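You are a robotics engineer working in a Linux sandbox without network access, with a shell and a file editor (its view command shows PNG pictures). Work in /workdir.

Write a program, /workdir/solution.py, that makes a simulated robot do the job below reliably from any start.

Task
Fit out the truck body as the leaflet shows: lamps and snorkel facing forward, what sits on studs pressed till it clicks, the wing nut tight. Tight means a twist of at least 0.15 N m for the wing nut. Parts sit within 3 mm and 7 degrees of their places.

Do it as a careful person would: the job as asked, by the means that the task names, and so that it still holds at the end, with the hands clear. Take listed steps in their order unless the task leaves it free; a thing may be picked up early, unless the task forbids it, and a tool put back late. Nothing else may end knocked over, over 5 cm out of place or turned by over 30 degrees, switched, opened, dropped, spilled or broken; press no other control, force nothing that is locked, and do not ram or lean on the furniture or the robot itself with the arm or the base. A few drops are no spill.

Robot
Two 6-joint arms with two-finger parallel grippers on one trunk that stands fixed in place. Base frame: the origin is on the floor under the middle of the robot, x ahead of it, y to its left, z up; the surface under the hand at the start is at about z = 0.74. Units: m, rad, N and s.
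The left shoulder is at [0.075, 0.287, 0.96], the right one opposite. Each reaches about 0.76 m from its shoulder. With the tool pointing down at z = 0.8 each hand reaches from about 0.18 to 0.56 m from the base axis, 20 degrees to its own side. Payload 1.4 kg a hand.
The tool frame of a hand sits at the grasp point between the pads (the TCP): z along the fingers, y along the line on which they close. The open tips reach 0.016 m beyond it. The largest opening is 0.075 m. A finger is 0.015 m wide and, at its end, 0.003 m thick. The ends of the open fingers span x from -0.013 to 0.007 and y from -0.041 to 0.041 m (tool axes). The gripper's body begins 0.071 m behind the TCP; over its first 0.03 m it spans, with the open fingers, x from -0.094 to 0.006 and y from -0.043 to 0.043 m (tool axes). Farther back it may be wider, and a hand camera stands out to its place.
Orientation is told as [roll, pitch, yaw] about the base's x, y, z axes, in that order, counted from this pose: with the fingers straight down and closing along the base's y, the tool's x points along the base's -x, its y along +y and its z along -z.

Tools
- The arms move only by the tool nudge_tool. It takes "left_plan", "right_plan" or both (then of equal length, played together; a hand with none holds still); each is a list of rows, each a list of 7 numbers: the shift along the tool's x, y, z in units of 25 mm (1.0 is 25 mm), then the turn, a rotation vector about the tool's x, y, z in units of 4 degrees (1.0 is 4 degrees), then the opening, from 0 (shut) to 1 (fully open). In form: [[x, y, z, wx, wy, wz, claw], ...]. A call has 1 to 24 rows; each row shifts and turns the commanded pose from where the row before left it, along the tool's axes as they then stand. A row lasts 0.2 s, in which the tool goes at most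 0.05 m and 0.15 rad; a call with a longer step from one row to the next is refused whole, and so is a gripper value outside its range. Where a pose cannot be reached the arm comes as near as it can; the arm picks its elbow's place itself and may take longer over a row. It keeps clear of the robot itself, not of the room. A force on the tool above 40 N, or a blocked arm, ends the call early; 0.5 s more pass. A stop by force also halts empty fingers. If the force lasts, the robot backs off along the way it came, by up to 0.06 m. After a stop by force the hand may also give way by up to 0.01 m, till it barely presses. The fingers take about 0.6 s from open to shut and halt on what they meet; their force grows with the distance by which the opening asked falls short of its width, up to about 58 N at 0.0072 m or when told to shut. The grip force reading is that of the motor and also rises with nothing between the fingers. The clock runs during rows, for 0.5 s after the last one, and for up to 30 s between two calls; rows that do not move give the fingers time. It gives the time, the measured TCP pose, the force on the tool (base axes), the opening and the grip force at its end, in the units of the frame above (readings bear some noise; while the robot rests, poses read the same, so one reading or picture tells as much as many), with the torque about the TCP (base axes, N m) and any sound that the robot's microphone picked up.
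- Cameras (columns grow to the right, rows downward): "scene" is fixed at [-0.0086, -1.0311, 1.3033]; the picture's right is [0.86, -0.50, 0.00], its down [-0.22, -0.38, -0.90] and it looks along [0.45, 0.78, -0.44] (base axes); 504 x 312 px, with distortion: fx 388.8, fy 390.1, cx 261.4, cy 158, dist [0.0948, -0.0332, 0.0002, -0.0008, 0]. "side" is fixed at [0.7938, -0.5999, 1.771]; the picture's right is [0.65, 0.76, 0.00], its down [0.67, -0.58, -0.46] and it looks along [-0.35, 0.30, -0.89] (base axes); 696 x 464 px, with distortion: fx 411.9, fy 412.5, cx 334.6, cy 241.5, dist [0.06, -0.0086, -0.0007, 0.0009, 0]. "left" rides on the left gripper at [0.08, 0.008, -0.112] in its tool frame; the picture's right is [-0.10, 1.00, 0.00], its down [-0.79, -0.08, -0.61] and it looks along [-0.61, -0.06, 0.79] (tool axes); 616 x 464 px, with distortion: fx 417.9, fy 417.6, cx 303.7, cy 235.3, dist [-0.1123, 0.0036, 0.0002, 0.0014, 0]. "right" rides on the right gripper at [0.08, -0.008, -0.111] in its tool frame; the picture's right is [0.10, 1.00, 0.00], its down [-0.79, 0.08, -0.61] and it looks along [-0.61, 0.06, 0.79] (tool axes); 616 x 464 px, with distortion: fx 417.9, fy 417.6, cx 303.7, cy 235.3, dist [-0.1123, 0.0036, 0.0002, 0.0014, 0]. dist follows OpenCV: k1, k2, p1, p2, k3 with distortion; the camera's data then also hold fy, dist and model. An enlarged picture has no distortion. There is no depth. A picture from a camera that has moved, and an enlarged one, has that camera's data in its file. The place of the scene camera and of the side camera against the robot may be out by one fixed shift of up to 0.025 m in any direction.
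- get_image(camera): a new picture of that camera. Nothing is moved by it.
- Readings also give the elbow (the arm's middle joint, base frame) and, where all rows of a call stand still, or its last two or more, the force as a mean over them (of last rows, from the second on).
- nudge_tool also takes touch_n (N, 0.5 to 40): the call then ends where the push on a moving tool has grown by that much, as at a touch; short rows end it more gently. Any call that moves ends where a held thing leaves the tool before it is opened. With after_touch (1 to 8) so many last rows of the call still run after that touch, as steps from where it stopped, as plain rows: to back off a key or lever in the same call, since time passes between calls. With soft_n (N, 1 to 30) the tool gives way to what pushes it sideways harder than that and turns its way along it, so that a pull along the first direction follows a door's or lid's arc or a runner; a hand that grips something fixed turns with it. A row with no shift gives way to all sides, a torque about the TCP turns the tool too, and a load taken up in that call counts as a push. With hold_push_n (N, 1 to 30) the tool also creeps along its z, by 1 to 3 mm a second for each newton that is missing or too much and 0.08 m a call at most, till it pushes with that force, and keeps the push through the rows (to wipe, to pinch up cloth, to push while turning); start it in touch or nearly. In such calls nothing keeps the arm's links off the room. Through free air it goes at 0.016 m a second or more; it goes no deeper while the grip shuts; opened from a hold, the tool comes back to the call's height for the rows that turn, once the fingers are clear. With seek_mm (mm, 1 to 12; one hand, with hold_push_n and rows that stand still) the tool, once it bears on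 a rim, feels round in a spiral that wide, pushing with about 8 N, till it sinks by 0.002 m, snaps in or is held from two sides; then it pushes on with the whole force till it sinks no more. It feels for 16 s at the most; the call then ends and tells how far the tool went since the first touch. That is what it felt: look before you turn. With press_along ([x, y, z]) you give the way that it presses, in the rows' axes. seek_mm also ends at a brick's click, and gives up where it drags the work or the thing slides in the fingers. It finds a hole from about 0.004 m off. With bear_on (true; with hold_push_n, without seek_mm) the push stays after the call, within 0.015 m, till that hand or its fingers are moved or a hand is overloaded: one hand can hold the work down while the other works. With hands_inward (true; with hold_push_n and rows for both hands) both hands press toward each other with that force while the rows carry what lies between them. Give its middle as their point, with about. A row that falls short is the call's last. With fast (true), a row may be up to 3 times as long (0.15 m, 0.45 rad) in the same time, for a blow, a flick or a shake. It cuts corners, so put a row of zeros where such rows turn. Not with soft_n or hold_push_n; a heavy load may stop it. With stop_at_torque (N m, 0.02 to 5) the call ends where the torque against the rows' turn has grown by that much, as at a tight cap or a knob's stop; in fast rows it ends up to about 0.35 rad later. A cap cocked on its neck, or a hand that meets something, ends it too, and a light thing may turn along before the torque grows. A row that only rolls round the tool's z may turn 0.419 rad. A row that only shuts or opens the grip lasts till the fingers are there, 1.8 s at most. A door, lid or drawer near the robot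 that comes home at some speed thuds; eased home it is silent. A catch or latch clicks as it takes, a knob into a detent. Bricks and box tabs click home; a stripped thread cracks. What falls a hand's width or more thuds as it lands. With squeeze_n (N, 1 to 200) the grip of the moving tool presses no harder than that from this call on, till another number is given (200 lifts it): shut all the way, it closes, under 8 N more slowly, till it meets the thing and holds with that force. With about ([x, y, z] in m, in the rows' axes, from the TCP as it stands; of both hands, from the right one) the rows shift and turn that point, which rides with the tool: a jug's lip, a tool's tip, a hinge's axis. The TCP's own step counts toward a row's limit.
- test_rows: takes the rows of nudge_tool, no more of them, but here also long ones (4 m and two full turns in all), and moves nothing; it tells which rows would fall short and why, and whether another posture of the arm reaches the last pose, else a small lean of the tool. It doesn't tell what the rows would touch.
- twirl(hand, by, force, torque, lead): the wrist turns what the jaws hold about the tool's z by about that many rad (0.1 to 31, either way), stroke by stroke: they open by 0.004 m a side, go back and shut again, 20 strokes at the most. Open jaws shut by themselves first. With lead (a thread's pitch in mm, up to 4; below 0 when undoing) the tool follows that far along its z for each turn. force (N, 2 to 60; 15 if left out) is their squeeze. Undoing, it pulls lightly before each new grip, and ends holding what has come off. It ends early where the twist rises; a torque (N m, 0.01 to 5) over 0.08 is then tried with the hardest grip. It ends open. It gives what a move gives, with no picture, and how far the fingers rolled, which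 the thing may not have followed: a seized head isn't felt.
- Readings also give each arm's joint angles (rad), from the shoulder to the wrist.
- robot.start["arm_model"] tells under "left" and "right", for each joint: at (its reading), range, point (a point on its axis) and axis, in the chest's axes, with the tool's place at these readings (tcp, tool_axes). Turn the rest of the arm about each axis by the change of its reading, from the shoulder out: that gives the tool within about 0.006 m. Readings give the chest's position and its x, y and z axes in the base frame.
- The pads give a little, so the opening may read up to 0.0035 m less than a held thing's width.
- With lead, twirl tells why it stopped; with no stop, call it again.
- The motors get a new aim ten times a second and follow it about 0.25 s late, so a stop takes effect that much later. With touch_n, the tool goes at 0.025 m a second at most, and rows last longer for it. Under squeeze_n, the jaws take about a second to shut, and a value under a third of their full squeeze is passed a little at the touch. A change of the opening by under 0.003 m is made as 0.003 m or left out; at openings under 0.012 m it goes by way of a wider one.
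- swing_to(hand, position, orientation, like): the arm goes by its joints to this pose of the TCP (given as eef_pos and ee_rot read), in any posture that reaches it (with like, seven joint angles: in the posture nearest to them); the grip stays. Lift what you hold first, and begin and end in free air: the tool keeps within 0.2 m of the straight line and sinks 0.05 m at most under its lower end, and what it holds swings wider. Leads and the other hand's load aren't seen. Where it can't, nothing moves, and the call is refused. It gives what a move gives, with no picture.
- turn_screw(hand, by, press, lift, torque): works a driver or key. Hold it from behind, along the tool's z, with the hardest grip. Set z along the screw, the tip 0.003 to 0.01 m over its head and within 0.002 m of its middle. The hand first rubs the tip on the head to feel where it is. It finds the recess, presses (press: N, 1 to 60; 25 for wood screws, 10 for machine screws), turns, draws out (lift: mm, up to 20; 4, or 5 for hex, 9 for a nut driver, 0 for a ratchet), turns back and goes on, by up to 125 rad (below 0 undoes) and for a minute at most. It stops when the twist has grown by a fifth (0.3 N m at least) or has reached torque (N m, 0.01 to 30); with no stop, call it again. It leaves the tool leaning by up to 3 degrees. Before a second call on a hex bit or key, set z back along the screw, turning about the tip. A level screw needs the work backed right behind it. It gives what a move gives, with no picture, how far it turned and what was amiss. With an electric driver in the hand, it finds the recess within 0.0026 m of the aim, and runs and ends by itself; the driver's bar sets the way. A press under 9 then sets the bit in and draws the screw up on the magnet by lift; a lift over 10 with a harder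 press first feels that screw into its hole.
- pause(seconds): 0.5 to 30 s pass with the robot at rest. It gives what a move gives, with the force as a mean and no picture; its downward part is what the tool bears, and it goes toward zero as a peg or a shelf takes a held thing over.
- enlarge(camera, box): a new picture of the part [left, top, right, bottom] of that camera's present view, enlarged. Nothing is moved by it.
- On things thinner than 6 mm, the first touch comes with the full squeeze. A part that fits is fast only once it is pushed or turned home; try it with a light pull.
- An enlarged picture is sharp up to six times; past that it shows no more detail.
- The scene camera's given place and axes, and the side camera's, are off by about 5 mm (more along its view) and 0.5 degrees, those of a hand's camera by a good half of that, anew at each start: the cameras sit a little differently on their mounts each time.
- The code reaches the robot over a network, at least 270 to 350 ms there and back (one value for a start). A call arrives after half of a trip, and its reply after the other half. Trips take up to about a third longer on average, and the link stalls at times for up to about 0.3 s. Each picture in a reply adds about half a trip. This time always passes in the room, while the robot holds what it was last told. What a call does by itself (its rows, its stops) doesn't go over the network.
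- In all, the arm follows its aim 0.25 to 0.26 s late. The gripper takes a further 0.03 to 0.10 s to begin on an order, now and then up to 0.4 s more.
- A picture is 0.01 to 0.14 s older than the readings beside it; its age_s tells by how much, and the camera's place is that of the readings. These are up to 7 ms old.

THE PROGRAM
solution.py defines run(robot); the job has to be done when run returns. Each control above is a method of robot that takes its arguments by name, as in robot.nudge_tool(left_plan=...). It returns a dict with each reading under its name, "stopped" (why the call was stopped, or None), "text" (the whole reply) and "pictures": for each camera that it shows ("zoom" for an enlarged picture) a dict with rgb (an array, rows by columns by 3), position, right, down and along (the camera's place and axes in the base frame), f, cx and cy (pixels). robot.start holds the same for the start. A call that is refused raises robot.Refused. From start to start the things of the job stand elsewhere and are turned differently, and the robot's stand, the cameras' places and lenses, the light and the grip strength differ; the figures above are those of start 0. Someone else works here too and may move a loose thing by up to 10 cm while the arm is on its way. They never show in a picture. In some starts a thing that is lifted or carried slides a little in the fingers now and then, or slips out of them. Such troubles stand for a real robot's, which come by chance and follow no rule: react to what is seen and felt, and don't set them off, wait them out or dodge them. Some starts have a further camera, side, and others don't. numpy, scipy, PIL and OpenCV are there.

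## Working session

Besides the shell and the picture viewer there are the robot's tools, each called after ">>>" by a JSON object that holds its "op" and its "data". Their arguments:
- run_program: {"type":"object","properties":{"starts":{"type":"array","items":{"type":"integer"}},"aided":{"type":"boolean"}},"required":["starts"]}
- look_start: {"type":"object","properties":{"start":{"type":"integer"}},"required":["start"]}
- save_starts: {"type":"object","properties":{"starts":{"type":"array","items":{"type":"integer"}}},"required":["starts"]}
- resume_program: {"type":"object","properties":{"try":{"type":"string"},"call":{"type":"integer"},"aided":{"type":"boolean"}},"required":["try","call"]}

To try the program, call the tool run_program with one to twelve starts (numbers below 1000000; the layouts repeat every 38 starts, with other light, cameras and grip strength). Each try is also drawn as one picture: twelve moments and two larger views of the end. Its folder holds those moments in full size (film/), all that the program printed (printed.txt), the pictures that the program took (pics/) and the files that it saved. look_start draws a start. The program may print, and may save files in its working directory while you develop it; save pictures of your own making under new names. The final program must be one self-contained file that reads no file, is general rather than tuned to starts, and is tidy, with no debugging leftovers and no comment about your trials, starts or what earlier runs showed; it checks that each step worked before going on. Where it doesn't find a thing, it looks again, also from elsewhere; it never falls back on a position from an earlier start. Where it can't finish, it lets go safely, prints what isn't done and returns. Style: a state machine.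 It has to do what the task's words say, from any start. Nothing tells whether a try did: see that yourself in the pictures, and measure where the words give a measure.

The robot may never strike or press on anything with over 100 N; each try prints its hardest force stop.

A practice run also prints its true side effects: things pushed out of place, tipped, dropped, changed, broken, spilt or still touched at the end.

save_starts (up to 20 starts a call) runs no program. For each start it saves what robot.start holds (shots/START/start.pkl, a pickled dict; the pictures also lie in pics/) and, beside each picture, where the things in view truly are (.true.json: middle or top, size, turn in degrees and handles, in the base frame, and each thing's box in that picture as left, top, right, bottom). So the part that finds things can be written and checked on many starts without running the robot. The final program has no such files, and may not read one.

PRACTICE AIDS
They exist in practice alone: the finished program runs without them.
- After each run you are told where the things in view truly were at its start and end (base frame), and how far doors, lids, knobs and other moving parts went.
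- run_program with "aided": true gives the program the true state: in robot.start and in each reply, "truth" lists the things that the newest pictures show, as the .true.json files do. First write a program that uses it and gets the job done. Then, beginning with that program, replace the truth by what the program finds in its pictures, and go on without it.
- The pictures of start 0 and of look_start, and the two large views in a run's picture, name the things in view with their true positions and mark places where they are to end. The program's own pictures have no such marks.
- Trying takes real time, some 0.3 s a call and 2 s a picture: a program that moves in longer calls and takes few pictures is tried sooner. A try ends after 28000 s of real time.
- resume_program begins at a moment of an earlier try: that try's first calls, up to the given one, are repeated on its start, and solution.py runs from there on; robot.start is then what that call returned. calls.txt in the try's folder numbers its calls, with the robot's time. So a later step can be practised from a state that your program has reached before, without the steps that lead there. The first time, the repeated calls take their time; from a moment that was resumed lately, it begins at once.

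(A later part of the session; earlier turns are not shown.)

```bash
cd /workdir; sed -n 72,86p src/f_world.py; cat src/h_survey.py
```

```text
    def misfit(self, seat):
        """How far the worst of its pegs is beside and above its place at a pose, and by what angle it leans."""
        misses = self.kind.feet(self.pose) - self.kind.feet(seat)
        return norm(misses[:, :2], axis=1).max(), misses[:, 2].max(), np.arccos(np.clip(self.pose[2, 2], -1, 1))

    def rides_on(self, frame):
        return self is frame or self.parent is frame or (isinstance(self.parent, Thing) and self.parent.rides_on(frame))


class Camera(Frame):
    def __init__(self, world, name, picture, arm):
        self.name, self.gain, self.lens = name, None, {key: picture[key] for key in ('f', 'cx', 'cy')}
        self.size = np.array(np.shape(picture['rgb'])[1::-1])
        self.given = camera_pose(picture) if arm is None else inv(arm.read) @ camera_pose(picture)


# ---------------------------------------------------------------- finding things

# paints by which things are noticed: the kinds that show each, how high it lies (mm), and its least and most area (mm2)
SIGNS = {
    'orange': (('board',), 19, 900, 4500), 'green': (('case',), 20, 600, 4500), 'blue': (('water can',), 25, 200, 2600),
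    'teal': (('cooler',), 15, 100, 2600), 'yellow': (('lamp',), 14, 70, 420), 'brass': (('nut',), 7, 50, 520),
    'red': (('fuel can', 'winch', 'extinguisher'), 20, 50, 2600), 'white': (('tyre', 'cooler'), 33, 700, 2600),
    'black': (('rack', 'tyre', 'snorkel'), 12, 400, 30000), 'steel': (('bull bar',), 20, 1000, 16000),
    'wood': (('pallet',), 8, 2500, 7000),
}
WORKSPACE = np.array([(0.14, -0.85), (0.86, 0.75)])
NEEDED = collections.Counter([name for name, _, _ in JOB] + ['truck', 'pallet'])
CELLS = np.mgrid[0.18:0.8:0.05, -0.75:0.6:0.05, TABLE_Z + 0.01:1:1].reshape(3, -1).T
PALLET_Z = TABLE_Z + 12 * MM


def coverage(view, scene, index):
    """How much the pixels that a shape of a scene would cover speak for it: their mean, and their area."""
    shape, place = scene[index]
    corners = view.pixels(carry(place, shape.corners))
    low, high = corners.min(0).clip(0, view.size - 1), corners.max(0).clip(0, view.size - 1)
    pixels = low + (high - low) * (np.indices((36, 36)).reshape(2, -1).T + 0.5) / 36
    _, which, _, paint, _ = cast(scene, view.rays(pixels))
    own = which == index
    if not own.any():
        return 0.0, 0.0
    tones = tone(view.colours(pixels[own]))
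    odds = (likeness(tones, paint[own]) + 0.03) / np.maximum(likeness(tones, 0), 0.1)
    return np.log(odds).mean(), own.mean() * (high - low).prod() * (carry(place, shape.middle)[2] / view.focus[0]) ** 2


def glints(view):
    """Where sharp streaks without colour lie, as polished tubes make them, filled in."""
    streaks = cv2.GaussianBlur(sum(view.sharpness), (0, 0), 2) > 1.0
    return cv2.dilate(streaks.astype(np.uint8), np.ones((7, 7), np.uint8)) > 0


class Surveyor:
    """Takes pictures and brings the world up to date with them."""

    def __init__(self, driver):
        self.driver, self.world, self.random = driver, driver.world, driver.random

    def read(self, view, things, strict=None):
        """Looks for known things in a view, the biggest first, and tells which are there. One of them may have to show well."""
        eye = inv(view.camera.pose @ view.offset)
        sizes = {}
        for thing in things:
            middle = carry(eye, thing.middle)
            size = thing.solid.radius / max(middle[2], 0.02)
            if middle[2] > -thing.solid.radius and view.holds(view.pixels(middle), -1.5 * size * view.focus[0]):
                sizes[thing] = size
        return {thing: self.world.see(view, thing, 0.58 if thing is strict else 0.45) for thing in sorted(sizes, key=sizes.get, reverse=True)}

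    def look(self, camera, things, around=None, radius=0.0, strict=None):
        view = self.driver.picture(camera, around, radius)
        if view is None:
            return {}
        if camera.parent is not None and (around is None or radius > 0.06):
            self.world.see_grid(view)
        seen = self.read(view, things, strict)
        snap(self.world, view, things)  # dev
        return seen

    def taken(self, view):
        """The pixels of a view that the hands, the robot's stand and known things other than the pallet account for."""
        eye = view.camera.pose @ view.offset
        scene = self.world.scene(eye)
        if view.taken[0] != len(scene):
            coarse = np.stack(np.meshgrid(np.arange(1.5, view.size[0], 4), np.arange(1.5, view.size[1], 4)), -1)
            _, which, _, paint, _ = cast(scene, view.rays(coarse.reshape(-1, 2)))
            hits = ((which >= 0) & (paint != PAINT_INDEX['wood'])).reshape(coarse.shape[:2]).astype(np.uint8)
            if view.camera.parent is not None:
                hits[view.rays(coarse)[..., 1] > 0.27] = 1
            view.taken = len(scene), cv2.dilate(cv2.resize(hits, tuple(view.size), interpolation=cv2.INTER_NEAREST), np.ones((9, 9), np.uint8))
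        return view.taken[1]

    def spots(self, view, paint, height, least, most):
        """Places where a paint shows and nothing known accounts for it."""
        eye = view.camera.pose @ view.offset
        mask = glints(view) if paint == 'steel' else view.like(PAINT_INDEX[paint]) > np.maximum(0.25, view.like(0))
        mask = mask.astype(np.uint8)
        if paint != 'steel':
            mask = cv2.morphologyEx(mask, cv2.MORPH_OPEN, np.ones((3, 3), np.uint8))
        mask &= 1 - self.taken(view)
        _, _, sizes, centres = cv2.connectedComponentsWithStats(cv2.morphologyEx(mask, cv2.MORPH_CLOSE, np.ones((5, 5), np.uint8)))
        level = inv(eye) @ shift(Z * (TABLE_Z + height * MM))
        points = on_plane(level, view.rays(centres[1:])) + Z * (TABLE_Z + height * MM)
        areas = sizes[1:, 4] * (norm(points - eye[:3, 3], axis=1) / view.focus[0] / MM) ** 2
        good = (areas > least) & (areas < most) & (points[:, :2] > WORKSPACE[0]).all(1) & (points[:, :2] < WORKSPACE[1]).all(1)
        return points[good][np.argsort(-areas[good])]

    def identify(self, view, names, spot, height=TABLE_Z):
        """The likeliest of some kinds near a spot: its name, its pose, and how good the likeness is; or None."""
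        eye = view.camera.pose @ view.offset
        keep_case('identify', self.world, view, names=names, spot=spot, height=height)  # dev
        scene, trials, best = self.world.scene(eye) + [None], [], None
        blur = self.world.spread_between(None, view.camera)
        for name in names:
            kind = KINDS[name]
            step = (15 if kind.solid.radius > 0.04 else 22.5) * DEG
            fallen = any(thing.name == name for thing in self.world.lost) and name != 'truck'
            for rest, yaw in [(rest, yaw) for rest in (kind.lies if fallen else kind.rests)
                              for yaw in np.arange(0, 2 * np.pi / (kind.folds if abs(rest[2, 2]) > 0.9 else 1) - 1e-6, step)]:
                middle = carry(resting(kind.solid, rest, spot, height), kind.solid.middle)
                along_ray = spot + (spot - eye[:3, 3]) * (middle[2] - spot[2]) / (spot[2] - eye[2, 3])
                place = resting(kind.solid, rot_z(yaw) @ rest, along_ray, height)
                scene[-1] = (kind.solid, inv(eye) @ place)
                spread = lying_spread(kind.solid, place, 3 + (0.3 if name == 'bull bar' else 0.17) * kind.solid.radius / MM, 8, kind.wobble)
                guess, score = search(view, scene, len(scene) - 1, spread, effort=0.4)
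                trials.append((score, name, guess))
        trials.sort(key=lambda trial: -trial[0])
        for name in names:
            kind = KINDS[name]
            for _, _, guess in [trial for trial in trials if trial[1] == name][:6]:
                scene[-1] = (kind.solid, guess)
                change = adjoint(inv(view.offset @ guess))
                spread = lying_spread(kind.solid, eye @ guess, 4, 6, kind.wobble) + change @ blur @ change.T
                guess = search(view, scene, len(scene) - 1, spread)[0]
                match = Match(view, scene, len(scene) - 1, spread, guess)
                scene[-1] = (kind.solid, match.place)
                likely, area = coverage(view, scene, len(scene) - 1)
                worth = likely * area + 0.01 * (match.quality - 0.35) * match.length
                if match.length > 1.5 * kind.solid.radius and (best is None or worth > best[0]):
                    best = worth, name, eye @ match.place, match.quality, likely
        if best is None:
            return None
        _, name, place, quality, likely = best
        solid = KINDS[name].solid
        points = carry(inv(eye) @ place, solid.balls[:, :3])
        shown = (view.holds(view.pixels(points)) & (cast(scene[:-1], unit(points))[0] > norm(points, axis=1))).mean()
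        room = clearance(placed(place, solid.balls), [(thing.solid, thing.pose) for thing in self.world.things] + [STAND], 0)
        log('  identify', view.camera.name, names, spot, name, 'q', quality, 'l', likely, 'shown', shown, 'room', room / MM, carry(place, solid.middle))  # dev
        _LOG['identify'] = name, place, quality, likely, shown, room  # dev
        if likely > 0 and (quality > 0.42 and shown > 0.3 if name == 'truck' else quality > 0.58 and shown > 0.7 and room > -0.003):
            return name, place

    def enter(self, view, name, place, height=TABLE_Z):
        """Adds a thing that a view shows to the world."""
        kind = KINDS[name]
        place = settled(kind, place, height)
        thing = self.world.admit(name, place, lying_spread(kind.solid, place, 2, 2, kind.wobble) if name != 'truck' else lying_spread(kind.solid, place, 30, 3, 0.03))
        self.world.see(view, thing, 0.3)
        return thing

    def find_truck(self, view):
        for spot in self.spots(view, 'tan', 85, 12000, 200000)[:2]:
            found = self.identify(view, ('truck',), spot)
            if found:
                return self.enter(view, *found)

    def find_leaflet(self, view):
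        """The leaflet stands behind the truck; it is known by its dense print on white."""
        light = view.tones[..., 0]
        busy = cv2.blur(np.abs(light - cv2.blur(light, (3, 3))), (7, 7)) > 0.012
        paper = cv2.dilate(((light > PAINT_TONES[0, 0] + 0.1) & (np.abs(view.tones[..., 1:]).max(-1) < 0.05)).astype(np.uint8), np.ones((7, 7)))
        printed = (busy * paper).astype(np.float32)
        across, up = np.mgrid[-1.2:1.21:0.1, -0.14:1.15:0.08].reshape(2, -1)
        points, inside = MM * np.c_[149 * up, 212 * across, 260 * up], (np.abs(across) < 1.01) & (up > 0) & (up < 1)
        eye, random = view.camera.pose @ view.offset, np.random.default_rng(0)
        open_to_view = 1 - self.taken(view).astype(np.float32)
        trials, scale = np.c_[self.world.named('truck')[0].middle[None, :2] + (0.22, 0), 0], np.array([0.08, 0.12, 0.12])
        for _ in range(7):
            trials = (trials[:, None] + scale * random.normal(size=(len(trials), 1500 // len(trials), 3))).reshape(-1, 3)
            places = poses(turns(2, trials[:, 2]), np.c_[trials[:, :2], np.full(len(trials), TABLE_Z)])
            pixels = view.pixels(placed(inv(eye) @ places, np.c_[points, 0 * up])[..., :3]).astype(np.float32)
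            votes = cv2.remap((printed - 0.45) * open_to_view, pixels, None, cv2.INTER_NEAREST)
            scores = votes @ np.where(inside, 1, -0.6) / inside.sum() - 0.1 * trials[:, 2] ** 2
            trials, scale = trials[np.argsort(-scores)[:15]], 0.6 * scale
        log('  leaflet', trials[0], scores.max())  # dev
        if scores.max() > 0.15:
            place = places[scores.argmax()]
            return Thing(self.world, 'leaflet', place, lying_spread(KINDS['leaflet'].solid, place, 8, 2, 0.03))

    def missing(self):
        return [name for name, count in NEEDED.items() if len(self.world.named(name)) < count]

    def discover(self, view):
        """Looks closely at each spot in a view that may be a missing thing."""
        if 'truck' in self.missing() and not self.find_truck(view):
            return
        fallen = [thing.name for thing in self.world.lost if thing.name in ('lamp', 'winch')]
        for paint, (names, *limits) in [*SIGNS.items(), ('black', (fallen, 10, 150, 1200))]:
            tried = []
            while set(names) & set(self.missing()) and len(tried) < 5:
                spots = [spot for spot in self.spots(view, paint, *limits) if all(norm(spot - old) > 0.012 for old in tried)]
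                if not spots:
                    break
                tried.append(spots[0])
                wanted = [name for name in names if name in self.missing()]
                close = self.driver.picture(view.camera, spots[0], 0.015 + 1.3 * max(KINDS[name].solid.radius for name in wanted))
                on_pallet = paint == 'orange' and all(norm(pallet.middle - spots[0]) < 0.045 for pallet in self.world.named('pallet'))
                height = PALLET_Z if on_pallet else TABLE_Z
                found = self.identify(close, names, spots[0], height)
                if found and found[0] in wanted:
                    self.enter(close, *found, height)
                snap(self.world, close)  # dev
        boards = self.world.named('board')
        if 'pallet' in self.missing() and len(boards) == 2:
            place = pose(boards[0].pose[:3, :3], np.r_[(boards[0].middle + boards[1].middle)[:2] / 2, TABLE_Z])
            self.world.see(view, Thing(self.world, 'pallet', place, lying_spread(KINDS['pallet'].solid, place, 4, 2, 0.03)))

    def sights(self, arm, postures, points):
        """For each posture, how well the hand's camera would show each of some points, 0 to 1."""
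        camera = self.world.cameras[arm.hand]
        eyes = arm.tool(postures) @ camera.local
        local = (points - eyes[:, None, :3, 3]) @ eyes[:, :3, :3]
        pixels, distance = camera.pixels(local), norm(local, axis=-1)
        shown = (local[..., 2] > 0.05) & ((pixels > 45) & (pixels < camera.size - 45)).all(-1)
        hand = [(PALM, inv(camera.local))] + [(shape, inv(camera.local) @ shift(side * Y * (arm.width / 2 - 0.004))) for shape, side in zip(FINGERS, SIDES)]
        shown[shown] = (cast(hand, unit(local[shown]))[1] < 0) & (cast(hand, unit(local[shown]) + 0.07 * Y)[1] < 0)
        rows, columns = np.nonzero(shown)
        rising = unit(eyes[rows, :3, 3] - points[columns])
        ray = points[columns, None] + rising[:, None] * np.arange(0.012, 0.25, 0.025)[:, None]
        big = [(thing.solid, thing.pose) for thing in self.world.things if thing.name in ('truck', 'leaflet')] + self.world.obstacles()[-1:]
        shown[rows, columns] = (clearance(np.concatenate([ray, 0 * ray[..., :1]], -1), big, 0, 0.005) > 0.004) & (rising[:, 2] > 0.5)
        return shown * np.clip(0.45 / distance, 0, 1)

    def vantage(self, arm, points, weights):
        """A posture high over the table from which the hand's camera shows the most of some points, and how well it does."""
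        swivel, out, height, lean, roll = self.random.uniform((-1.3, 0.12, 0.96, -0.6, -2), (1.3, 0.55, 1.12, 0.5, 2), (400, 5)).T
        spots = SHOULDERS[arm.hand] * (1, 1, 0) + np.c_[out * np.cos(swivel), out * np.sin(swivel), height]
        postures, margins = arm.posture(poses(turns(2, swivel) @ turns(1, lean) @ DOWN @ turns(2, roll), spots))
        postures = postures[(margins > 0.08) & (np.abs(spots[:, 1]) < 0.7) & (spots[:, 1] * SHOULDERS[arm.hand][1] > -0.02)]
        postures = postures[self.driver.room(arm, postures, hand_balls(OPEN), self.world.obstacles(arm), False) > 0.039]
        sights = self.sights(arm, postures, points)
        best = (sights @ weights / (3 + norm(postures - arm.q, axis=1))).argmax()
        return postures[best], sights[best]

    def scan(self, points, weights, most):
        """Takes the hands' cameras round to show some points till nothing is missing."""
        for _ in range(most):
            if not self.missing() or weights.max() < 0.1:
                return
            options = [(arm, *self.vantage(arm, points, weights)) for arm in self.world.arms.values() if arm.held is None]
            arm, posture, sight = max(options, key=lambda option: option[2] @ weights)
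            log('scan', arm.hand, posture, sight @ weights, weights.sum(), self.missing())  # dev
            weights = weights * (1 - 0.85 * sight)
            try:
                self.driver.travel(arm, posture)
            except Trouble as trouble:
                log('  trouble', trouble)  # dev
                continue
            self.take_in(self.driver.picture(self.world.cameras[arm.hand]))
            if 'truck' in self.missing() or not self.world.named('leaflet'):
                self.overview()

    def take_in(self, view):
        if view.camera.parent is not None:
            self.world.see_grid(view)
        self.read(view, self.world.things)
        self.discover(view)
        snap(self.world, view)  # dev

    def overview(self):
        """Looks for the truck and the leaflet with the fixed cameras."""
        for camera in self.world.cameras.values():
            if camera.parent is None:
                view = self.driver.picture(camera)
                if self.world.named('truck'):
                    self.world.see(view, self.world.named('truck')[0])
                if (self.world.named('truck') or self.find_truck(view)) and not self.world.named('leaflet'):
                    self.find_leaflet(view)
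                snap(self.world, view)  # dev

    def search(self):
        """Looks for what is missing, first of all round the places where things were lost."""
        if 'truck' in self.missing():
            self.overview()
        places = np.reshape([thing.middle for thing in self.world.lost], (-1, 3))
        self.scan(CELLS, 0.15 + 3 * np.exp(-0.5 * (cdist(CELLS[:, :2], places[:, :2]) / 0.08) ** 2).sum(1), 12)

    def survey(self):
        self.overview()
        for hand in HANDS:
            view = self.driver.picture(self.world.cameras[hand])
            self.world.see_fingers(view)
            self.take_in(view)
        self.scan(CELLS, np.exp(-0.5 * (((CELLS[:, :2] - (0.3, -0.1)) / (0.27, 0.5)) ** 2).sum(1)), 24)
```

```bash
cd /workdir; cat src/j_hands.py
```

```text
# ---------------------------------------------------------------- taking, leaving and fitting things

TOUCH = 3.0   # N, with which a thing is set down or slid about
PRESS = 24.0  # N, with which it is pressed home
TOW = 7.5     # N, with which the truck slides
TIGHT = 0.45  # N m, at which the wrist finds the nut tight, whatever its own friction takes
STROKES = 22  # more half turns than its thread is long
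LONGEST_TOW = np.array([0.025, 0.025, 0, 0, 0, 0.12])  # how much further the hand may aim when the truck lags


class Handler:
    def __init__(self, surveyor):
        self.surveyor, self.driver, self.world, self.random = surveyor, surveyor.driver, surveyor.world, surveyor.random

    def go(self, arm, *tools):
        """Travels to the first of some tool poses that is within reach."""
        postures, margins = arm.posture(np.array(tools))
        good = np.flatnonzero((margins > 0.03) | (margins == margins.max()) & (margins > 0))
        if not len(good):
            raise Trouble(f'the {arm.hand} arm cannot reach there')
        self.driver.travel(arm, postures[good[0]])

    def watch(self, arm, things, *zoom):
        return self.surveyor.look(self.world.cameras[arm.hand], things, *zoom)

    def sees(self, arm, thing, leeway):
        """Whether the hand's camera shows a thing where it should be, or within some leeway (mm, degrees). None if it is hidden."""
        things = [thing] + ([thing.parent] if isinstance(thing.parent, Thing) else [])
        seen = self.watch(arm, things, thing.middle, max(1.5 * thing.solid.radius, 0.03), thing).get(thing)
        if seen is False:
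            self.world.doubt(thing, spread_about(thing.pose, thing.middle, *leeway))
            seen = self.watch(arm, things, thing.middle, 1.5 * thing.solid.radius + 0.02).get(thing)
        return seen

    def confirm(self, arm, thing, leeway=((3, 3, 0.5), (1, 1, 8))):
        if self.sees(arm, thing, leeway) is False:
            raise Astray(thing)

    def opening_for(self, thing, grasp):
        """As wide as the neighbours allow."""
        widers = np.array([6, 9, 13, 18, 24]) * MM
        rooms = clearance(sweeps(thing.pose @ grasp.tool, grasp.width + widers), self.world.obstacles(), TABLE_Z - MM, 0.01)
        return np.clip(grasp.width + widers[(rooms + 0.05 * widers).argmax()], 0.013, OPEN)

    def take(self, arm, thing, grasp):
        """Shuts the fingers on a thing."""
        def goal(back):
            return thing.pose @ grasp.tool @ shift(-back * Z)
        log('TAKE', thing.name, arm.hand, grasp.pinch.point, grasp.pinch.axis, 'lean', lean(goal(0)) / DEG, 'q', arm.posture(goal(0))[0])  # dev
        self.driver.grip(arm, self.opening_for(thing, grasp))
        self.go(arm, goal(BACK_OFF))
        self.watch(arm, self.world.things)
        self.confirm(arm, thing)
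        for back, within, pace in ((0.017, 1.5 * MM, 0.008), (0, 0.8 * MM, 0.005)):
            self.driver.glide(arm, goal(back), pace=pace)
            self.confirm(arm, thing)
            self.driver.settle(arm, goal(back), yardstick(arm.pose, [carry(arm.pose, 0.012 * Z)], tilt=0.02), within * (1 + (thing.name == 'truck')), 5)
        self.driver.grip(arm, 0)
        log('  shut', arm.width / MM, 'of', grasp.width / MM, self.driver.reply[arm.hand + '_finger_force'], step_of(inv(goal(0)) @ arm.pose) * UNITS)  # dev
        if not (arm.width > 1.5 * MM if grasp.rough else -min(4.5 * MM, 0.7 * grasp.width) < arm.width - grasp.width < 3 * MM):
            self.world.doubt(thing, lying_spread(thing.solid, thing.pose, 5, 10))
            raise Trouble(f'the fingers missed the {thing.name}')
        arm.hold = arm.width

    def lift(self, arm, thing, grasp, height):
        """Lifts what the fingers have shut on, and sees how it lies in them."""
        self.world.hand_over(thing, arm)
        arm.held = thing
        if grasp.rough:
            return self.driver.glide(arm, shift(height * Z) @ arm.pose, free=False)
        about = adjoint(inv(thing.local) @ shift(carry(thing.local, np.multiply(grasp.pinch.point, MM))))
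        self.world.doubt(thing, about @ spread_of((0.5, 3, 0.5), (3, 2, 3)) @ about.T)
        self.world.fuse(arm, thing, inv(grasp.tool), inv(about @ spread_of((100, 0.4, 100), (4, 90, 4)) @ about.T))
        self.driver.glide(arm, shift(height * Z) @ arm.pose, free=False)
        self.check_hold(arm)
        log('  in hand', step_of(thing.local @ grasp.tool) * UNITS, np.sqrt(np.diag(self.world.spread_between(arm, thing))) * UNITS)  # dev

    def check_hold(self, arm):
        if arm.emptied or self.sees(arm, arm.held, (3, 8)) is False:
            raise Trouble(f'the {arm.held.name} is not in the fingers as it should be')

    def release(self, arm, parent):
        thing, arm.held = arm.held, None
        self.world.hand_over(thing, parent)
        self.world.doubt(thing, spread_of(1.2, 1.5))
        self.back_off(arm)

    def back_off(self, arm):
        self.driver.grip(arm, max(arm.width + 8 * MM, 0.013))
        self.driver.glide(arm, arm.pose @ shift(-BACK_OFF * Z), free=False)

    def tow(self, arm, truck, goal):
        """Slides the truck to a pose by the wall that the fingers have shut on."""
        hold, lead = inv(truck.pose) @ arm.pose, np.zeros(6)
        way = unit(goal[:3, 3] - truck.pose[:3, 3])
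        for place in list(slide(truck.pose, goal, 0.015)) + [goal] * 2:
            q, before = arm.posture(displaced(place, lead) @ hold)[0], arm.pose
            aim = q + arm.leads(q, np.sign(q - arm.q)) + self.driver.offsets(arm, TOW * way, truck.pose[:3, 3])
            self.driver.bear(arm, np.linspace(arm.aim, aim, 6)[1:])
            turn = heading_of(arm.pose @ inv(before))
            truck.local = shift((arm.pose - before)[:3, 3] * (1, 1, 0) + before[:3, 3]) @ pose(rot_z(turn)) @ shift(-before[:3, 3]) @ truck.local
            self.world.doubt(truck, spread_about(truck.pose, arm.pose[:3, 3], (2, 2, 0.2), (0.2, 0.2, 1.5)))
            if arm.emptied:
                raise Trouble('the truck has slipped out of the fingers')
            self.watch(arm, [truck])
            miss = np.r_[(place - truck.pose)[:2, 3], 0, 0, 0, heading_of(place @ inv(truck.pose))]
            lead = (lead + 0.5 * miss).clip(-LONGEST_TOW, LONGEST_TOW)
            log('  tow', miss * UNITS, lead * UNITS, arm.force, truly(truck))  # dev
        self.ease(arm)
        self.back_off(arm)
        self.world.lay(truck)
        self.confirm(arm, truck)

    def bearings(self, arm, point):
        """How a point on the hand moves for a turn of the shoulder that lowers it, of the trunk, and of the wrist as it slides on."""
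        points, axes, _ = chain(arm.hand, arm.q)
        ways = np.cross(axes, point - points)
        wrist = np.sign(ways[3, 2])
        return ways[1], ways[0], wrist * (ways[3] - ways[1] * ways[3, 2] / ways[1, 2]), wrist

    def land(self, arm, point, drop, force=TOUCH):
        """Lowers a point on the hand by the shoulder till it bears on something."""
        shoulder = np.eye(6)[1]
        start = arm.q + arm.leads(arm.q, shoulder)
        touch = start - shoulder * max(drop, 0) / self.bearings(arm, point)[0][2]
        push = self.driver.offsets(arm, -force * Z, point)
        self.driver.bear(arm, [start, touch] + [touch + share * push for share in (0.25, 0.5, 0.75, 1, 1)])

    def ease(self, arm):
        """Takes all force off what the hand touches."""
        self.driver.play(arm, np.linspace(arm.aim, arm.q + arm.leads(arm.q, 0), 3)[1:])

    def put_down(self, arm, place, rough):
        thing = arm.held

        def goal(height):
            return shift(height * Z) @ place @ inv(thing.local)
        log('PUT', thing.name, place[:3, 3], 'lean', lean(goal(0)) / DEG)  # dev
        self.go(arm, goal(0.04), goal(0.02))
        self.watch(arm, [one for one in self.world.things if one is not thing])
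        if not rough:
            self.sees(arm, thing, (4, 12))
        if arm.emptied:
            raise Trouble(f'the {thing.name} has slipped out of the fingers')
        self.driver.glide(arm, goal(0.005), pace=0.007)
        self.driver.settle(arm, goal(0.005), yardstick(arm.pose, [thing.middle], 0.3 * np.eye(3), 0.05), 1.2 * MM, 3)
        low, floor = (carry(at, thing.solid.corners)[:, 2].min() for at in (thing.pose, place))
        self.land(arm, carry(arm.pose, 0.01 * Z), low - floor, 2)
        log('  landed', (carry(thing.pose, thing.solid.corners)[:, 2].min() - TABLE_Z) / MM, step_of(inv(place) @ thing.pose) * UNITS)  # dev
        self.ease(arm)
        self.release(arm, None)
        self.world.lay(thing, floor)
        self.confirm(arm, thing, ((6, 6, 0.3), (1, 1, 20)))

    def retreat(self, arm):
        """Gets a hand out into free air. What has slipped from it is lost."""
        if arm.held is not None and arm.emptied:
            self.world.lose(arm.held)
            arm.held = None
        if self.driver.room(arm, arm.q[None], self.driver.bulk(arm), self.world.obstacles(arm), False)[0] < 0.01:
            self.ease(arm)
            if arm.held is None and arm.opening == 0:
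                self.driver.grip(arm, max(arm.width + 8 * MM, 0.013))
            ways = [shift(0.025 * Z) @ arm.pose, arm.pose @ shift(-0.03 * Z)]
            self.driver.glide(arm, ways[arm.held is None], free=False)

    # -------- on the truck

    def study(self, arm):
        """Looks closely at the held thing and at what is on the truck."""
        thing, truck = arm.held, self.world.named('truck')[0]
        things = [one for one in self.world.things if one is thing or one.rides_on(truck)]
        middle = carry(thing.pose, thing.solid.middle * (1, 1, 0.3))
        if self.watch(arm, things, middle, max(1.4 * thing.solid.radius, 0.05)).get(thing) is False:
            self.check_hold(arm)

    def approach(self, arm, base, seat):
        thing = arm.held
        tool = base.pose @ shift(thing.kind.entry * MM * Z) @ seat @ inv(thing.local)
        self.go(arm, *[shift(height * Z) @ tool for height in (0.04, 0.03, 0.02, 0.012)])
        self.world.doubt(thing, spread_of(0.3, 0.5))
        seen = self.watch(arm, self.world.things)
        if seen.get(self.world.named('truck')[0]) is False:
            raise Astray(self.world.named('truck')[0])
        self.check_hold(arm)

    def hover(self, arm, base, seat, short, above=3.5 * MM):
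        """Brings the held thing to where the shoulder alone will lower it onto its studs, or some way short of them."""
        thing = arm.held
        for attempt in range(4):
            down, _, onward, _ = self.bearings(arm, thing.foot)
            way = down / down[2]
            goal = shift(above * way - short * unit(onward)) @ base.pose @ shift(thing.kind.entry * MM * Z) @ seat @ inv(thing.local)
            rows = yardstick(arm.pose, thing.kind.feet(thing.pose), np.eye(3) - np.outer(way, Z) + 0.2 * np.outer(Z, Z), 0.025)
            miss = norm(rows @ step_of(inv(arm.pose) @ goal))
            log('  hover', miss / MM, step_of(inv(base.pose @ seat) @ thing.pose) * UNITS, np.sqrt(np.diag(self.world.spread_between(base, thing))) * UNITS)  # dev
            if attempt and miss < (0.6 + 0.3 * attempt) * MM:
                return
            if gap(arm.pose, goal)[0] > 6 * MM and attempt < 2:
                self.driver.glide(arm, goal, pace=0.007)
            else:
                self.driver.settle(arm, goal, rows, 0.6 * MM, 5)
            self.study(arm)

    def feel(self, arm, centre, reach):
        """Sweeps the held thing from side to side on top of its studs, creeping on. True once it has dropped onto them or is held by them."""
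        point = first = arm.held.foot
        drag, urge, swing, caught = 0.35 * TOUCH, 0.014, reach + 1.5 * MM, 0
        for side in SIDES * 6:
            _, sideways, onward, wrist = self.bearings(arm, point)
            across, q = side * unit(sideways), arm.q.copy()
            q[0] += side * ((centre - point) @ across + swing) / norm(sideways)
            q[3] += wrist * urge
            lead = self.driver.offsets(arm, drag * across, point).clip((-1, -1, -1, -1, -0.015, -0.01), (1, 1, 1, 1, 0.015, 0.01))
            aim = q + arm.leads(q, np.array([side, 1, 0, 0, 0, 0])) + lead + self.driver.offsets(arm, -TOUCH * Z, point)
            self.driver.bear(arm, [arm.aim + share * (aim - arm.aim) for share in (0.6, 0.75, 0.9, 1)])
            before, point = point, arm.held.foot
            log('   feel', (point - centre) @ unit(sideways) / MM, (point - centre) @ unit(onward) / MM, 'drag', drag, 'urge', urge / MM, 'sunk', (first - point)[2] / MM)  # dev
            caught = (caught + 1) * (drag > 0.65 * TOUCH and (point - before) @ across < 5 * MM)
            if first[2] - point[2] > 2.8 * MM or caught == 3:
                return True
            if (point - centre) @ unit(onward) > reach or abs((point - centre) @ across) > swing + 4 * MM:
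                break
            drag = np.clip(drag + 0.1 * (swing - (point - centre) @ across) / MM, 0, 0.8 * TOUCH)
            urge = np.clip(urge + 0.8 * (0.8 * MM - (point - before) @ unit(onward)) / norm(onward), -0.02, 0.06)
        return False

    def press(self, arm, point):
        """Pushes straight down on a point, harder and harder till there is a click, and eases off again."""
        rest, each = arm.q + arm.leads(arm.q, np.eye(6)[1]), self.driver.offsets(arm, -Z, point)
        forces = np.linspace(0, 1.35 * PRESS, 60)
        leads = norm(forward(arm.hand, rest + forces[:, None] * each)[:, :3, 3] - arm.read[:3, 3], axis=1)
        most, clicks = np.interp(LONGEST_LEAD, leads, forces), self.driver.clicks
        for forces in ((0.25, 0.5, 0.7, 0.85, 1, 1), (1.1, 1.2, 1.35, 1.35)):
            going = self.driver.play(arm, [rest + min(share * PRESS, most) * each for share in forces])
            log('  press', min(forces[-1] * PRESS, most), 'F', arm.force, 'clicks', self.driver.clicks - clicks)  # dev
            if self.driver.clicks > clicks or not going or most <= PRESS:
                break
        self.driver.play(arm, np.linspace(arm.aim, rest, 5)[1:])
        self.ease(arm)
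        return self.driver.clicks > clicks

    def sink(self, arm, base, seat):
        """Lowers a thing that has found its holder or post to the bottom."""
        thing = arm.held
        for _ in range(4):
            height = (inv(base.pose @ seat) @ thing.pose)[2, 3]
            log('  sink', height / MM)  # dev
            if height < 2 * MM:
                return True
            if height > 6 * MM:
                self.driver.glide(arm, shift(-(height - 3 * MM) * Z) @ arm.pose, pace=0.006, free=False)
            self.land(arm, thing.foot, min(height, 4 * MM))
        return False

    def enter(self, arm, base, seat, attempt):
        """Sets the held thing on its studs, or in its holder, once. False if it stayed on top or went beside them."""
        thing, entry = arm.held, arm.held.kind.entry * MM

        def height():
            return (thing.foot - thing.kind.feet(base.pose @ seat).mean(0))[2]
        self.hover(arm, base, seat, (0, 1, 2, 0, 3, -1)[attempt % 6] * MM)
        self.land(arm, thing.foot, height() - entry)
        log('  landed', step_of(inv(base.pose @ seat) @ thing.pose) * UNITS, 'F', arm.force)  # dev
        centre = thing.kind.feet(base.pose @ seat).mean(0)
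        sunk = height() < entry - 3.2 * MM or self.feel(arm, centre, (2.5 + 0.3 * attempt) * MM) or height() < entry - 2.4 * MM
        return sunk and norm((thing.foot - centre)[:2]) < 5 * MM

    def seated(self, arm, base, seat):
        """Whether the camera shows the held thing some way down on its studs."""
        self.world.doubt(arm.held, spread_of(1, 2))
        self.study(arm)
        beside, above, tilt = arm.held.misfit(base.pose @ seat)
        log('  seated?', beside / MM, above / MM, tilt / DEG)  # dev
        return beside < 4 * MM and above < (arm.held.kind.entry - 2.2) * MM and tilt < 8 * DEG

    def withdraw(self, arm, base, seat):
        rise = (arm.held.kind.entry + 7) * MM - (inv(base.pose @ seat) @ arm.held.pose)[2, 3]
        self.ease(arm)
        self.driver.glide(arm, shift(max(rise, 5 * MM) * Z) @ arm.pose, free=False)
        self.world.doubt(arm.held, spread_of(0.3, 0.7))
        self.study(arm)

    def poke(self, arm, thing, tool):
        """Presses a thing that sits on its studs home with the shut fingertips."""
        def goal(height):
            return shift(height * Z) @ thing.pose @ tool
        log('POKE', thing.name, arm.hand, 'lean', lean(goal(0)) / DEG)  # dev
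        self.driver.grip(arm, 0)
        self.go(arm, goal(0.03), goal(0.02))
        self.watch(arm, self.world.things)
        self.driver.glide(arm, goal(0.005), pace=0.006)
        self.sees(arm, thing, (1, 2))
        tip = carry(arm.pose, 0.016 * Z)
        self.driver.settle(arm, goal(0.004), yardstick(arm.pose, [tip], np.diag((1, 1, 0.2))), 1.0 * MM, 5)
        self.land(arm, carry(arm.pose, 0.016 * Z), (arm.pose - goal(0))[2, 3] + 1.5 * MM)
        self.press(arm, carry(arm.pose, 0.016 * Z))
        self.world.doubt(thing, spread_of(1, 1))
        self.driver.glide(arm, shift(0.025 * Z) @ arm.pose, free=False)

    def stroke(self, arm, tool, post, angle, push):
        """Turns the nut by an angle, in two halves. False if it resists."""
        for done in (0, angle / 2):
            if arm.moment[2] > 0.8 * TIGHT or not self.driver.wind(arm, wound(tool, post, done), post, angle / 2, push, stop_at_torque=0.85 * TIGHT):
                return False
        return arm.moment[2] < 0.8 * TIGHT

    def tighten(self, arm, post):
        """Twists the nut on bit by bit. True once the wrist feels it stand firm."""
        for _ in range(5):
            self.driver.wind(arm, arm.pose, post, 3 * DEG)
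            log('   tighten', 'M', arm.moment, 'F', arm.force, 'w', arm.width / MM)  # dev
            if arm.moment[2] > TIGHT:
                return arm.width > 3 * MM
        return False

    def spot(self, arm, nut, height):
        """Sees how the nut is turned after a stroke: mostly it is in line with the fingers."""
        truck, seat = nut.parent, seats_of(JOB[-1])[0]
        for turn in heading_of(inv(truck.pose) @ arm.pose) + np.radians((105, 135, 165, 195, 225, 255)):
            self.world.put(nut, truck, pose(rot_z(turn), np.r_[seat[:2, 3], height]), spread_of((0.4, 0.4, 0.8), (1, 1, 12)))
            if self.sees(arm, nut, (1, 15)) is not False:
                return
        raise Astray(nut)

    def screw(self, arm, nut, start, angle):
        """Strokes the nut on by its hub, each time from the same pose on the truck. The shutting fingers line its wings up."""
        truck, seat = nut.parent, seats_of(JOB[-1])[0]

        def tool():
            return shift(max(nut.misfit(truck.pose @ seat)[1] - 3 * MM, 0) * Z) @ truck.pose @ start
        self.driver.grip(arm, (WINGS.width + 7) * MM)
        self.go(arm, *[shift(height * Z) @ tool() for height in (0.045, 0.03, 0.022)])
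        self.watch(arm, self.world.things)
        self.driver.glide(arm, shift(0.018 * Z) @ tool(), pace=0.008)
        self.confirm(arm, nut)
        self.driver.glide(arm, tool(), pace=0.005)
        for count in range(STROKES):
            self.sees(arm, nut, (2, 15))
            self.driver.settle(arm, tool(), yardstick(arm.pose, [carry(arm.pose, 0.012 * Z)], np.diag((1, 1, 0.9)), 0.008), 1.3 * MM, 3)
            post = carry(truck.pose, seat[:3, 3])
            self.driver.grip(arm, 0)
            width = arm.width  # dev
            free = self.stroke(arm, tool(), post, angle, TOUCH / (1 + count))
            log('  stroke', count, free, 'M', arm.moment, 'F', arm.force, 'w', width / MM, arm.width / MM, 'turned', (heading_of(start) - heading_of(inv(truck.pose) @ arm.pose)) / DEG % 360)  # dev
            tight = not free and self.tighten(arm, post)
            self.ease(arm)
            self.driver.grip(arm, (WINGS.width + 7) * MM)
            self.spot(arm, nut, max(nut.local[2, 3] - 0.5 * MM, seat[2, 3]))
            log('    nut', np.array(nut.misfit(truck.pose @ seat)) / (MM, MM, DEG), (heading_of(nut.local) - heading_of(inv(truck.pose) @ arm.pose)) / DEG % 180 - 90)  # dev
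            arm.adrift = True
            self.driver.anchor(arm)
            if tight and nut.misfit(truck.pose @ seat)[1] < 3 * MM:
                keep(_LOG['job'], 'tight')  # dev
                return self.driver.glide(arm, shift(0.03 * Z) @ arm.pose, free=False)
            back = (heading_of(start) - heading_of(inv(truck.pose) @ arm.pose) + 1) % (2 * np.pi) - 1
            self.driver.wind(arm, wound(tool(), post, back), post, -back)
        raise Trouble('the nut did not get tight')
```

```bash
cd /workdir; cat src/k_job.py
```

```text
# ---------------------------------------------------------------- the job, as a state machine: each state returns the next

PATIENCE = 6  # troubles after which a step is given up


class Job:
    def __init__(self, robot, world):
        self.world, self.driver = world, Driver(robot, world)
        self.surveyor, self.planner = Surveyor(self.driver), Planner(world)
        self.hands = Handler(self.surveyor)
        self.steps, self.fitted, self.failures = list(JOB), {}, collections.Counter()
        self.step = self.move = self.aim = self.berth = None
        self.heard, self.chores = np.inf, []  # the clicks that there had been when the present part came to its base

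    def run(self, state):
        while state is not None:
            try:
                state = state()
            except Trouble as trouble:
                log('TROUBLE', state.__name__, trouble)  # dev
                state = self.note(trouble)

    def note(self, trouble):
        """Keeps in mind what went wrong, so that the next try differs."""
        if isinstance(trouble, Astray):
            self.world.lose(trouble.thing)
        elif self.aim is not None:
            self.planner.shunned.append((self.move.arm, self.aim @ self.move.grasp.tool))
        self.failures[self.step] += 0.5 if isinstance(trouble, Astray) else 1
        self.aim = None
        return self.recover if self.failures[self.step] < 2 * PATIENCE else self.finish

    @property
    def truck(self):
        if not self.world.named('truck'):
            raise Trouble('the truck was not found')
        return self.world.named('truck')[0]

    @property
    def clicked(self):
        return self.driver.clicks > self.heard

    def due(self, step):
        below = {'nut': 'tyre'}.get(step.name, step.base)
        ready = below == 'truck' or any(done.name == below for done in self.fitted)
        return ready and step not in self.fitted and self.failures[step] < PATIENCE

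    def survey(self):
        self.surveyor.survey()
        return self.choose

    def choose(self):
        keep(self)  # dev
        left = [step for step in self.steps if self.due(step)]
        if not left:
            return self.tidy
        self.step = 'berth'
        if self.berth is None and self.failures[self.step] < PATIENCE:
            ahead = [step for step in self.steps[self.steps.index(left[0]):] if step not in self.fitted]
            self.berth, self.chores = self.planner.berth(self.truck, ahead, 1 + self.failures[left[0]] / 2)
            log('BERTH', self.truck.pose[:2, 3], self.berth[:2, 3], [thing.name for thing in self.chores])  # dev
        if self.berth is not None and (self.chores or apart(self.truck.pose, self.berth, 0.02, 6 * DEG)):
            return self.clear
        self.step, self.planner.reserved = left[0], []
        things = [thing for thing in self.world.named(self.step.name) if thing not in self.fitted.values()]
        if not things or not self.world.named(self.step.base):
            raise Trouble(f'no {self.step.name} was found')
        if self.step.name == 'nut' and on_post(things[0], self.truck):
            return self.screw
        self.move = self.planner.bring(things, seats_of(self.step), self.world.named(self.step.base)[0])
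        return self.fetch

    def clear(self):
        """Takes the next thing out of the truck's way, or else goes on to tow it."""
        self.planner.reserved = self.planner.lane(self.truck, self.berth)
        if not self.chores:
            return self.tow
        thing = self.chores.pop(0)
        self.planner.stubborn[thing] += 1
        self.move = self.planner.aside(thing, self.berth)
        return self.fetch

    def tow(self):
        self.move = move = self.planner.tow(self.truck, self.berth)
        self.aim, self.berth = move.thing.pose, None
        self.hands.take(move.arm, move.thing, move.grasp)
        self.hands.tow(move.arm, move.thing, move.place)
        return self.choose

    def fetch(self):
        move = self.move
        rise = 0.02 + (move.thing.parent is not None) * move.thing.kind.entry * MM
        self.world.relabel(move.thing, move.twin)
        self.aim = move.thing.pose
        self.hands.take(move.arm, move.thing, move.grasp)
        move.origin = move.thing.pose if move.thing.parent is None else None
        self.hands.lift(move.arm, move.thing, move.grasp, rise)
        return self.put_down if move.base is None else self.fit

    def put_down(self):
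        self.aim = self.move.place
        self.hands.put_down(self.move.arm, self.move.place, self.move.grasp.rough)
        self.planner.stubborn[self.move.thing] = 0
        return self.choose

    def fit(self):
        """Sets the held part on its studs and presses it, or lowers it into its holder, and lets go."""
        arm, thing, base, seat = self.move.arm, self.move.thing, self.move.base, self.move.place
        log('FIT', thing.name, arm.hand, 'lean', lean(base.pose @ seat @ inv(thing.local)) / DEG, 'q', arm.posture(base.pose @ seat @ inv(thing.local))[0])  # dev
        self.aim = base.pose @ seat
        self.hands.approach(arm, base, seat)
        self.heard = self.driver.clicks
        for attempt in range(7):
            done = self.hands.enter(arm, base, seat, attempt)
            if done and not self.clicked and thing.name not in ('rack', 'nut'):
                done = self.hands.sink(arm, base, seat) if thing.kind.crown is None else self.hands.press(arm, thing.foot) or self.hands.seated(arm, base, seat)
            if done or self.clicked:
                log('ENTERED', thing.name, attempt)  # dev
                return self.leave
            self.hands.withdraw(arm, base, seat)
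        raise Trouble(f'the {thing.name} did not go into its place')

    def leave(self):
        if self.move.arm.held is not None:
            self.hands.ease(self.move.arm)
            self.hands.release(self.move.arm, self.move.base)
        return self.check

    def check(self):
        """Sees that a part sits in its place, and presses it with the fingertips if it has not clicked yet."""
        arm, thing, base, seat = self.move.arm, self.move.thing, self.move.base, self.move.place
        self.aim = None
        for _ in range(4):
            seen = self.hands.sees(arm, thing, (2, 4))
            beside, above, tilt = thing.misfit(base.pose @ seat)
            log('LEFT', thing.name, seen, self.clicked, step_of(inv(seat) @ thing.local) * UNITS, truly(thing))  # dev
            if not self.clicked and seen is False:
                raise Astray(thing)
            if thing.name == 'nut' and on_post(thing, base):
                return self.screw
            if not self.clicked and (beside > 4 * MM or tilt > 12 * DEG or (thing.kind.crown is None and above > 3 * MM)):
                raise Trouble(f'the {thing.name} does not sit in its place')
            if self.clicked or thing.kind.crown is None:
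                self.world.fuse(base, thing, seat, inv(spread_of(0.6, (0.5, 0.5, 0.5 if thing.kind.folds < 3 else 90))))
                self.fitted[self.step], self.heard, self.berth = thing, np.inf, None if thing.name == 'tyre' else self.berth
                return self.choose
            arm, tool = self.planner.poke(thing)
            self.hands.poke(arm, thing, tool)
            self.planner.shunned.append((arm, thing.pose @ tool))
        raise Trouble(f'the {thing.name} did not click')

    def screw(self):
        """Turns the nut that sits on its post till it is tight."""
        nut, truck = self.world.named('nut')[0], self.truck
        cost, arm, tool, angle = self.planner.strokes(truck.pose @ seats_of(self.step)[0], self.world.obstacles(nut))
        log('SCREW', cost, arm.hand, 'lean', lean(tool) / DEG, 'stroke', angle / DEG)  # dev
        keep(self, 'nut')  # dev
        if not np.isfinite(cost):
            raise Trouble('no hand can turn the nut')
        self.planner.shunned.append((arm, tool))
        self.hands.screw(arm, nut, inv(truck.pose) @ tool, angle)
        self.fitted[self.step] = nut
        return self.choose

    def recover(self):
        if self.clicked and self.move.arm.held is not None:
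            return self.leave
        for arm in self.world.arms.values():
            self.hands.retreat(arm)
            if arm.held is not None:
                self.hands.put_down(arm, self.planner.way_out(self.move), self.move.grasp.rough)
        if self.clicked:
            return self.check
        self.heard, self.berth = np.inf, None
        return self.search

    def search(self):
        if self.surveyor.missing():
            self.surveyor.search()
        return self.choose

    def tidy(self):
        """Brings the truck, and then the pallet, back to where they stood."""
        self.step, self.berth = 'tidy', shift(-0.015 * X) @ self.truck.home
        if apart(self.truck.pose, self.truck.home, 0.038, 20 * DEG):
            self.chores = self.planner.in_lane(self.truck, self.berth)
            return self.clear
        self.planner.reserved = []
        for pallet in self.world.named('pallet'):
            if all(apart(pallet.pose, home, 0.035, 20 * DEG) for home in pallet.home @ pallet.kind.twins):
                self.move = self.planner.bring([pallet], shift(-0.01 * X) @ pallet.home @ pallet.kind.twins)
                return self.fetch
        return self.finish

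    def finish(self):
        """Lets go, takes the hands clear and tells what is not done."""
        for arm in self.world.arms.values():
            with contextlib.suppress(Trouble):
                if arm.held is not None:
                    self.hands.release(arm, None)
                self.driver.travel(arm, self.driver.parking(arm))
        undone = [step.name for step in self.steps if step not in self.fitted]
        print('Not fitted: ' + ', '.join(undone) if undone else 'Everything is fitted.')


def run(robot):
    job = Job(robot, World(robot.start))
    job.run(job.survey)
```

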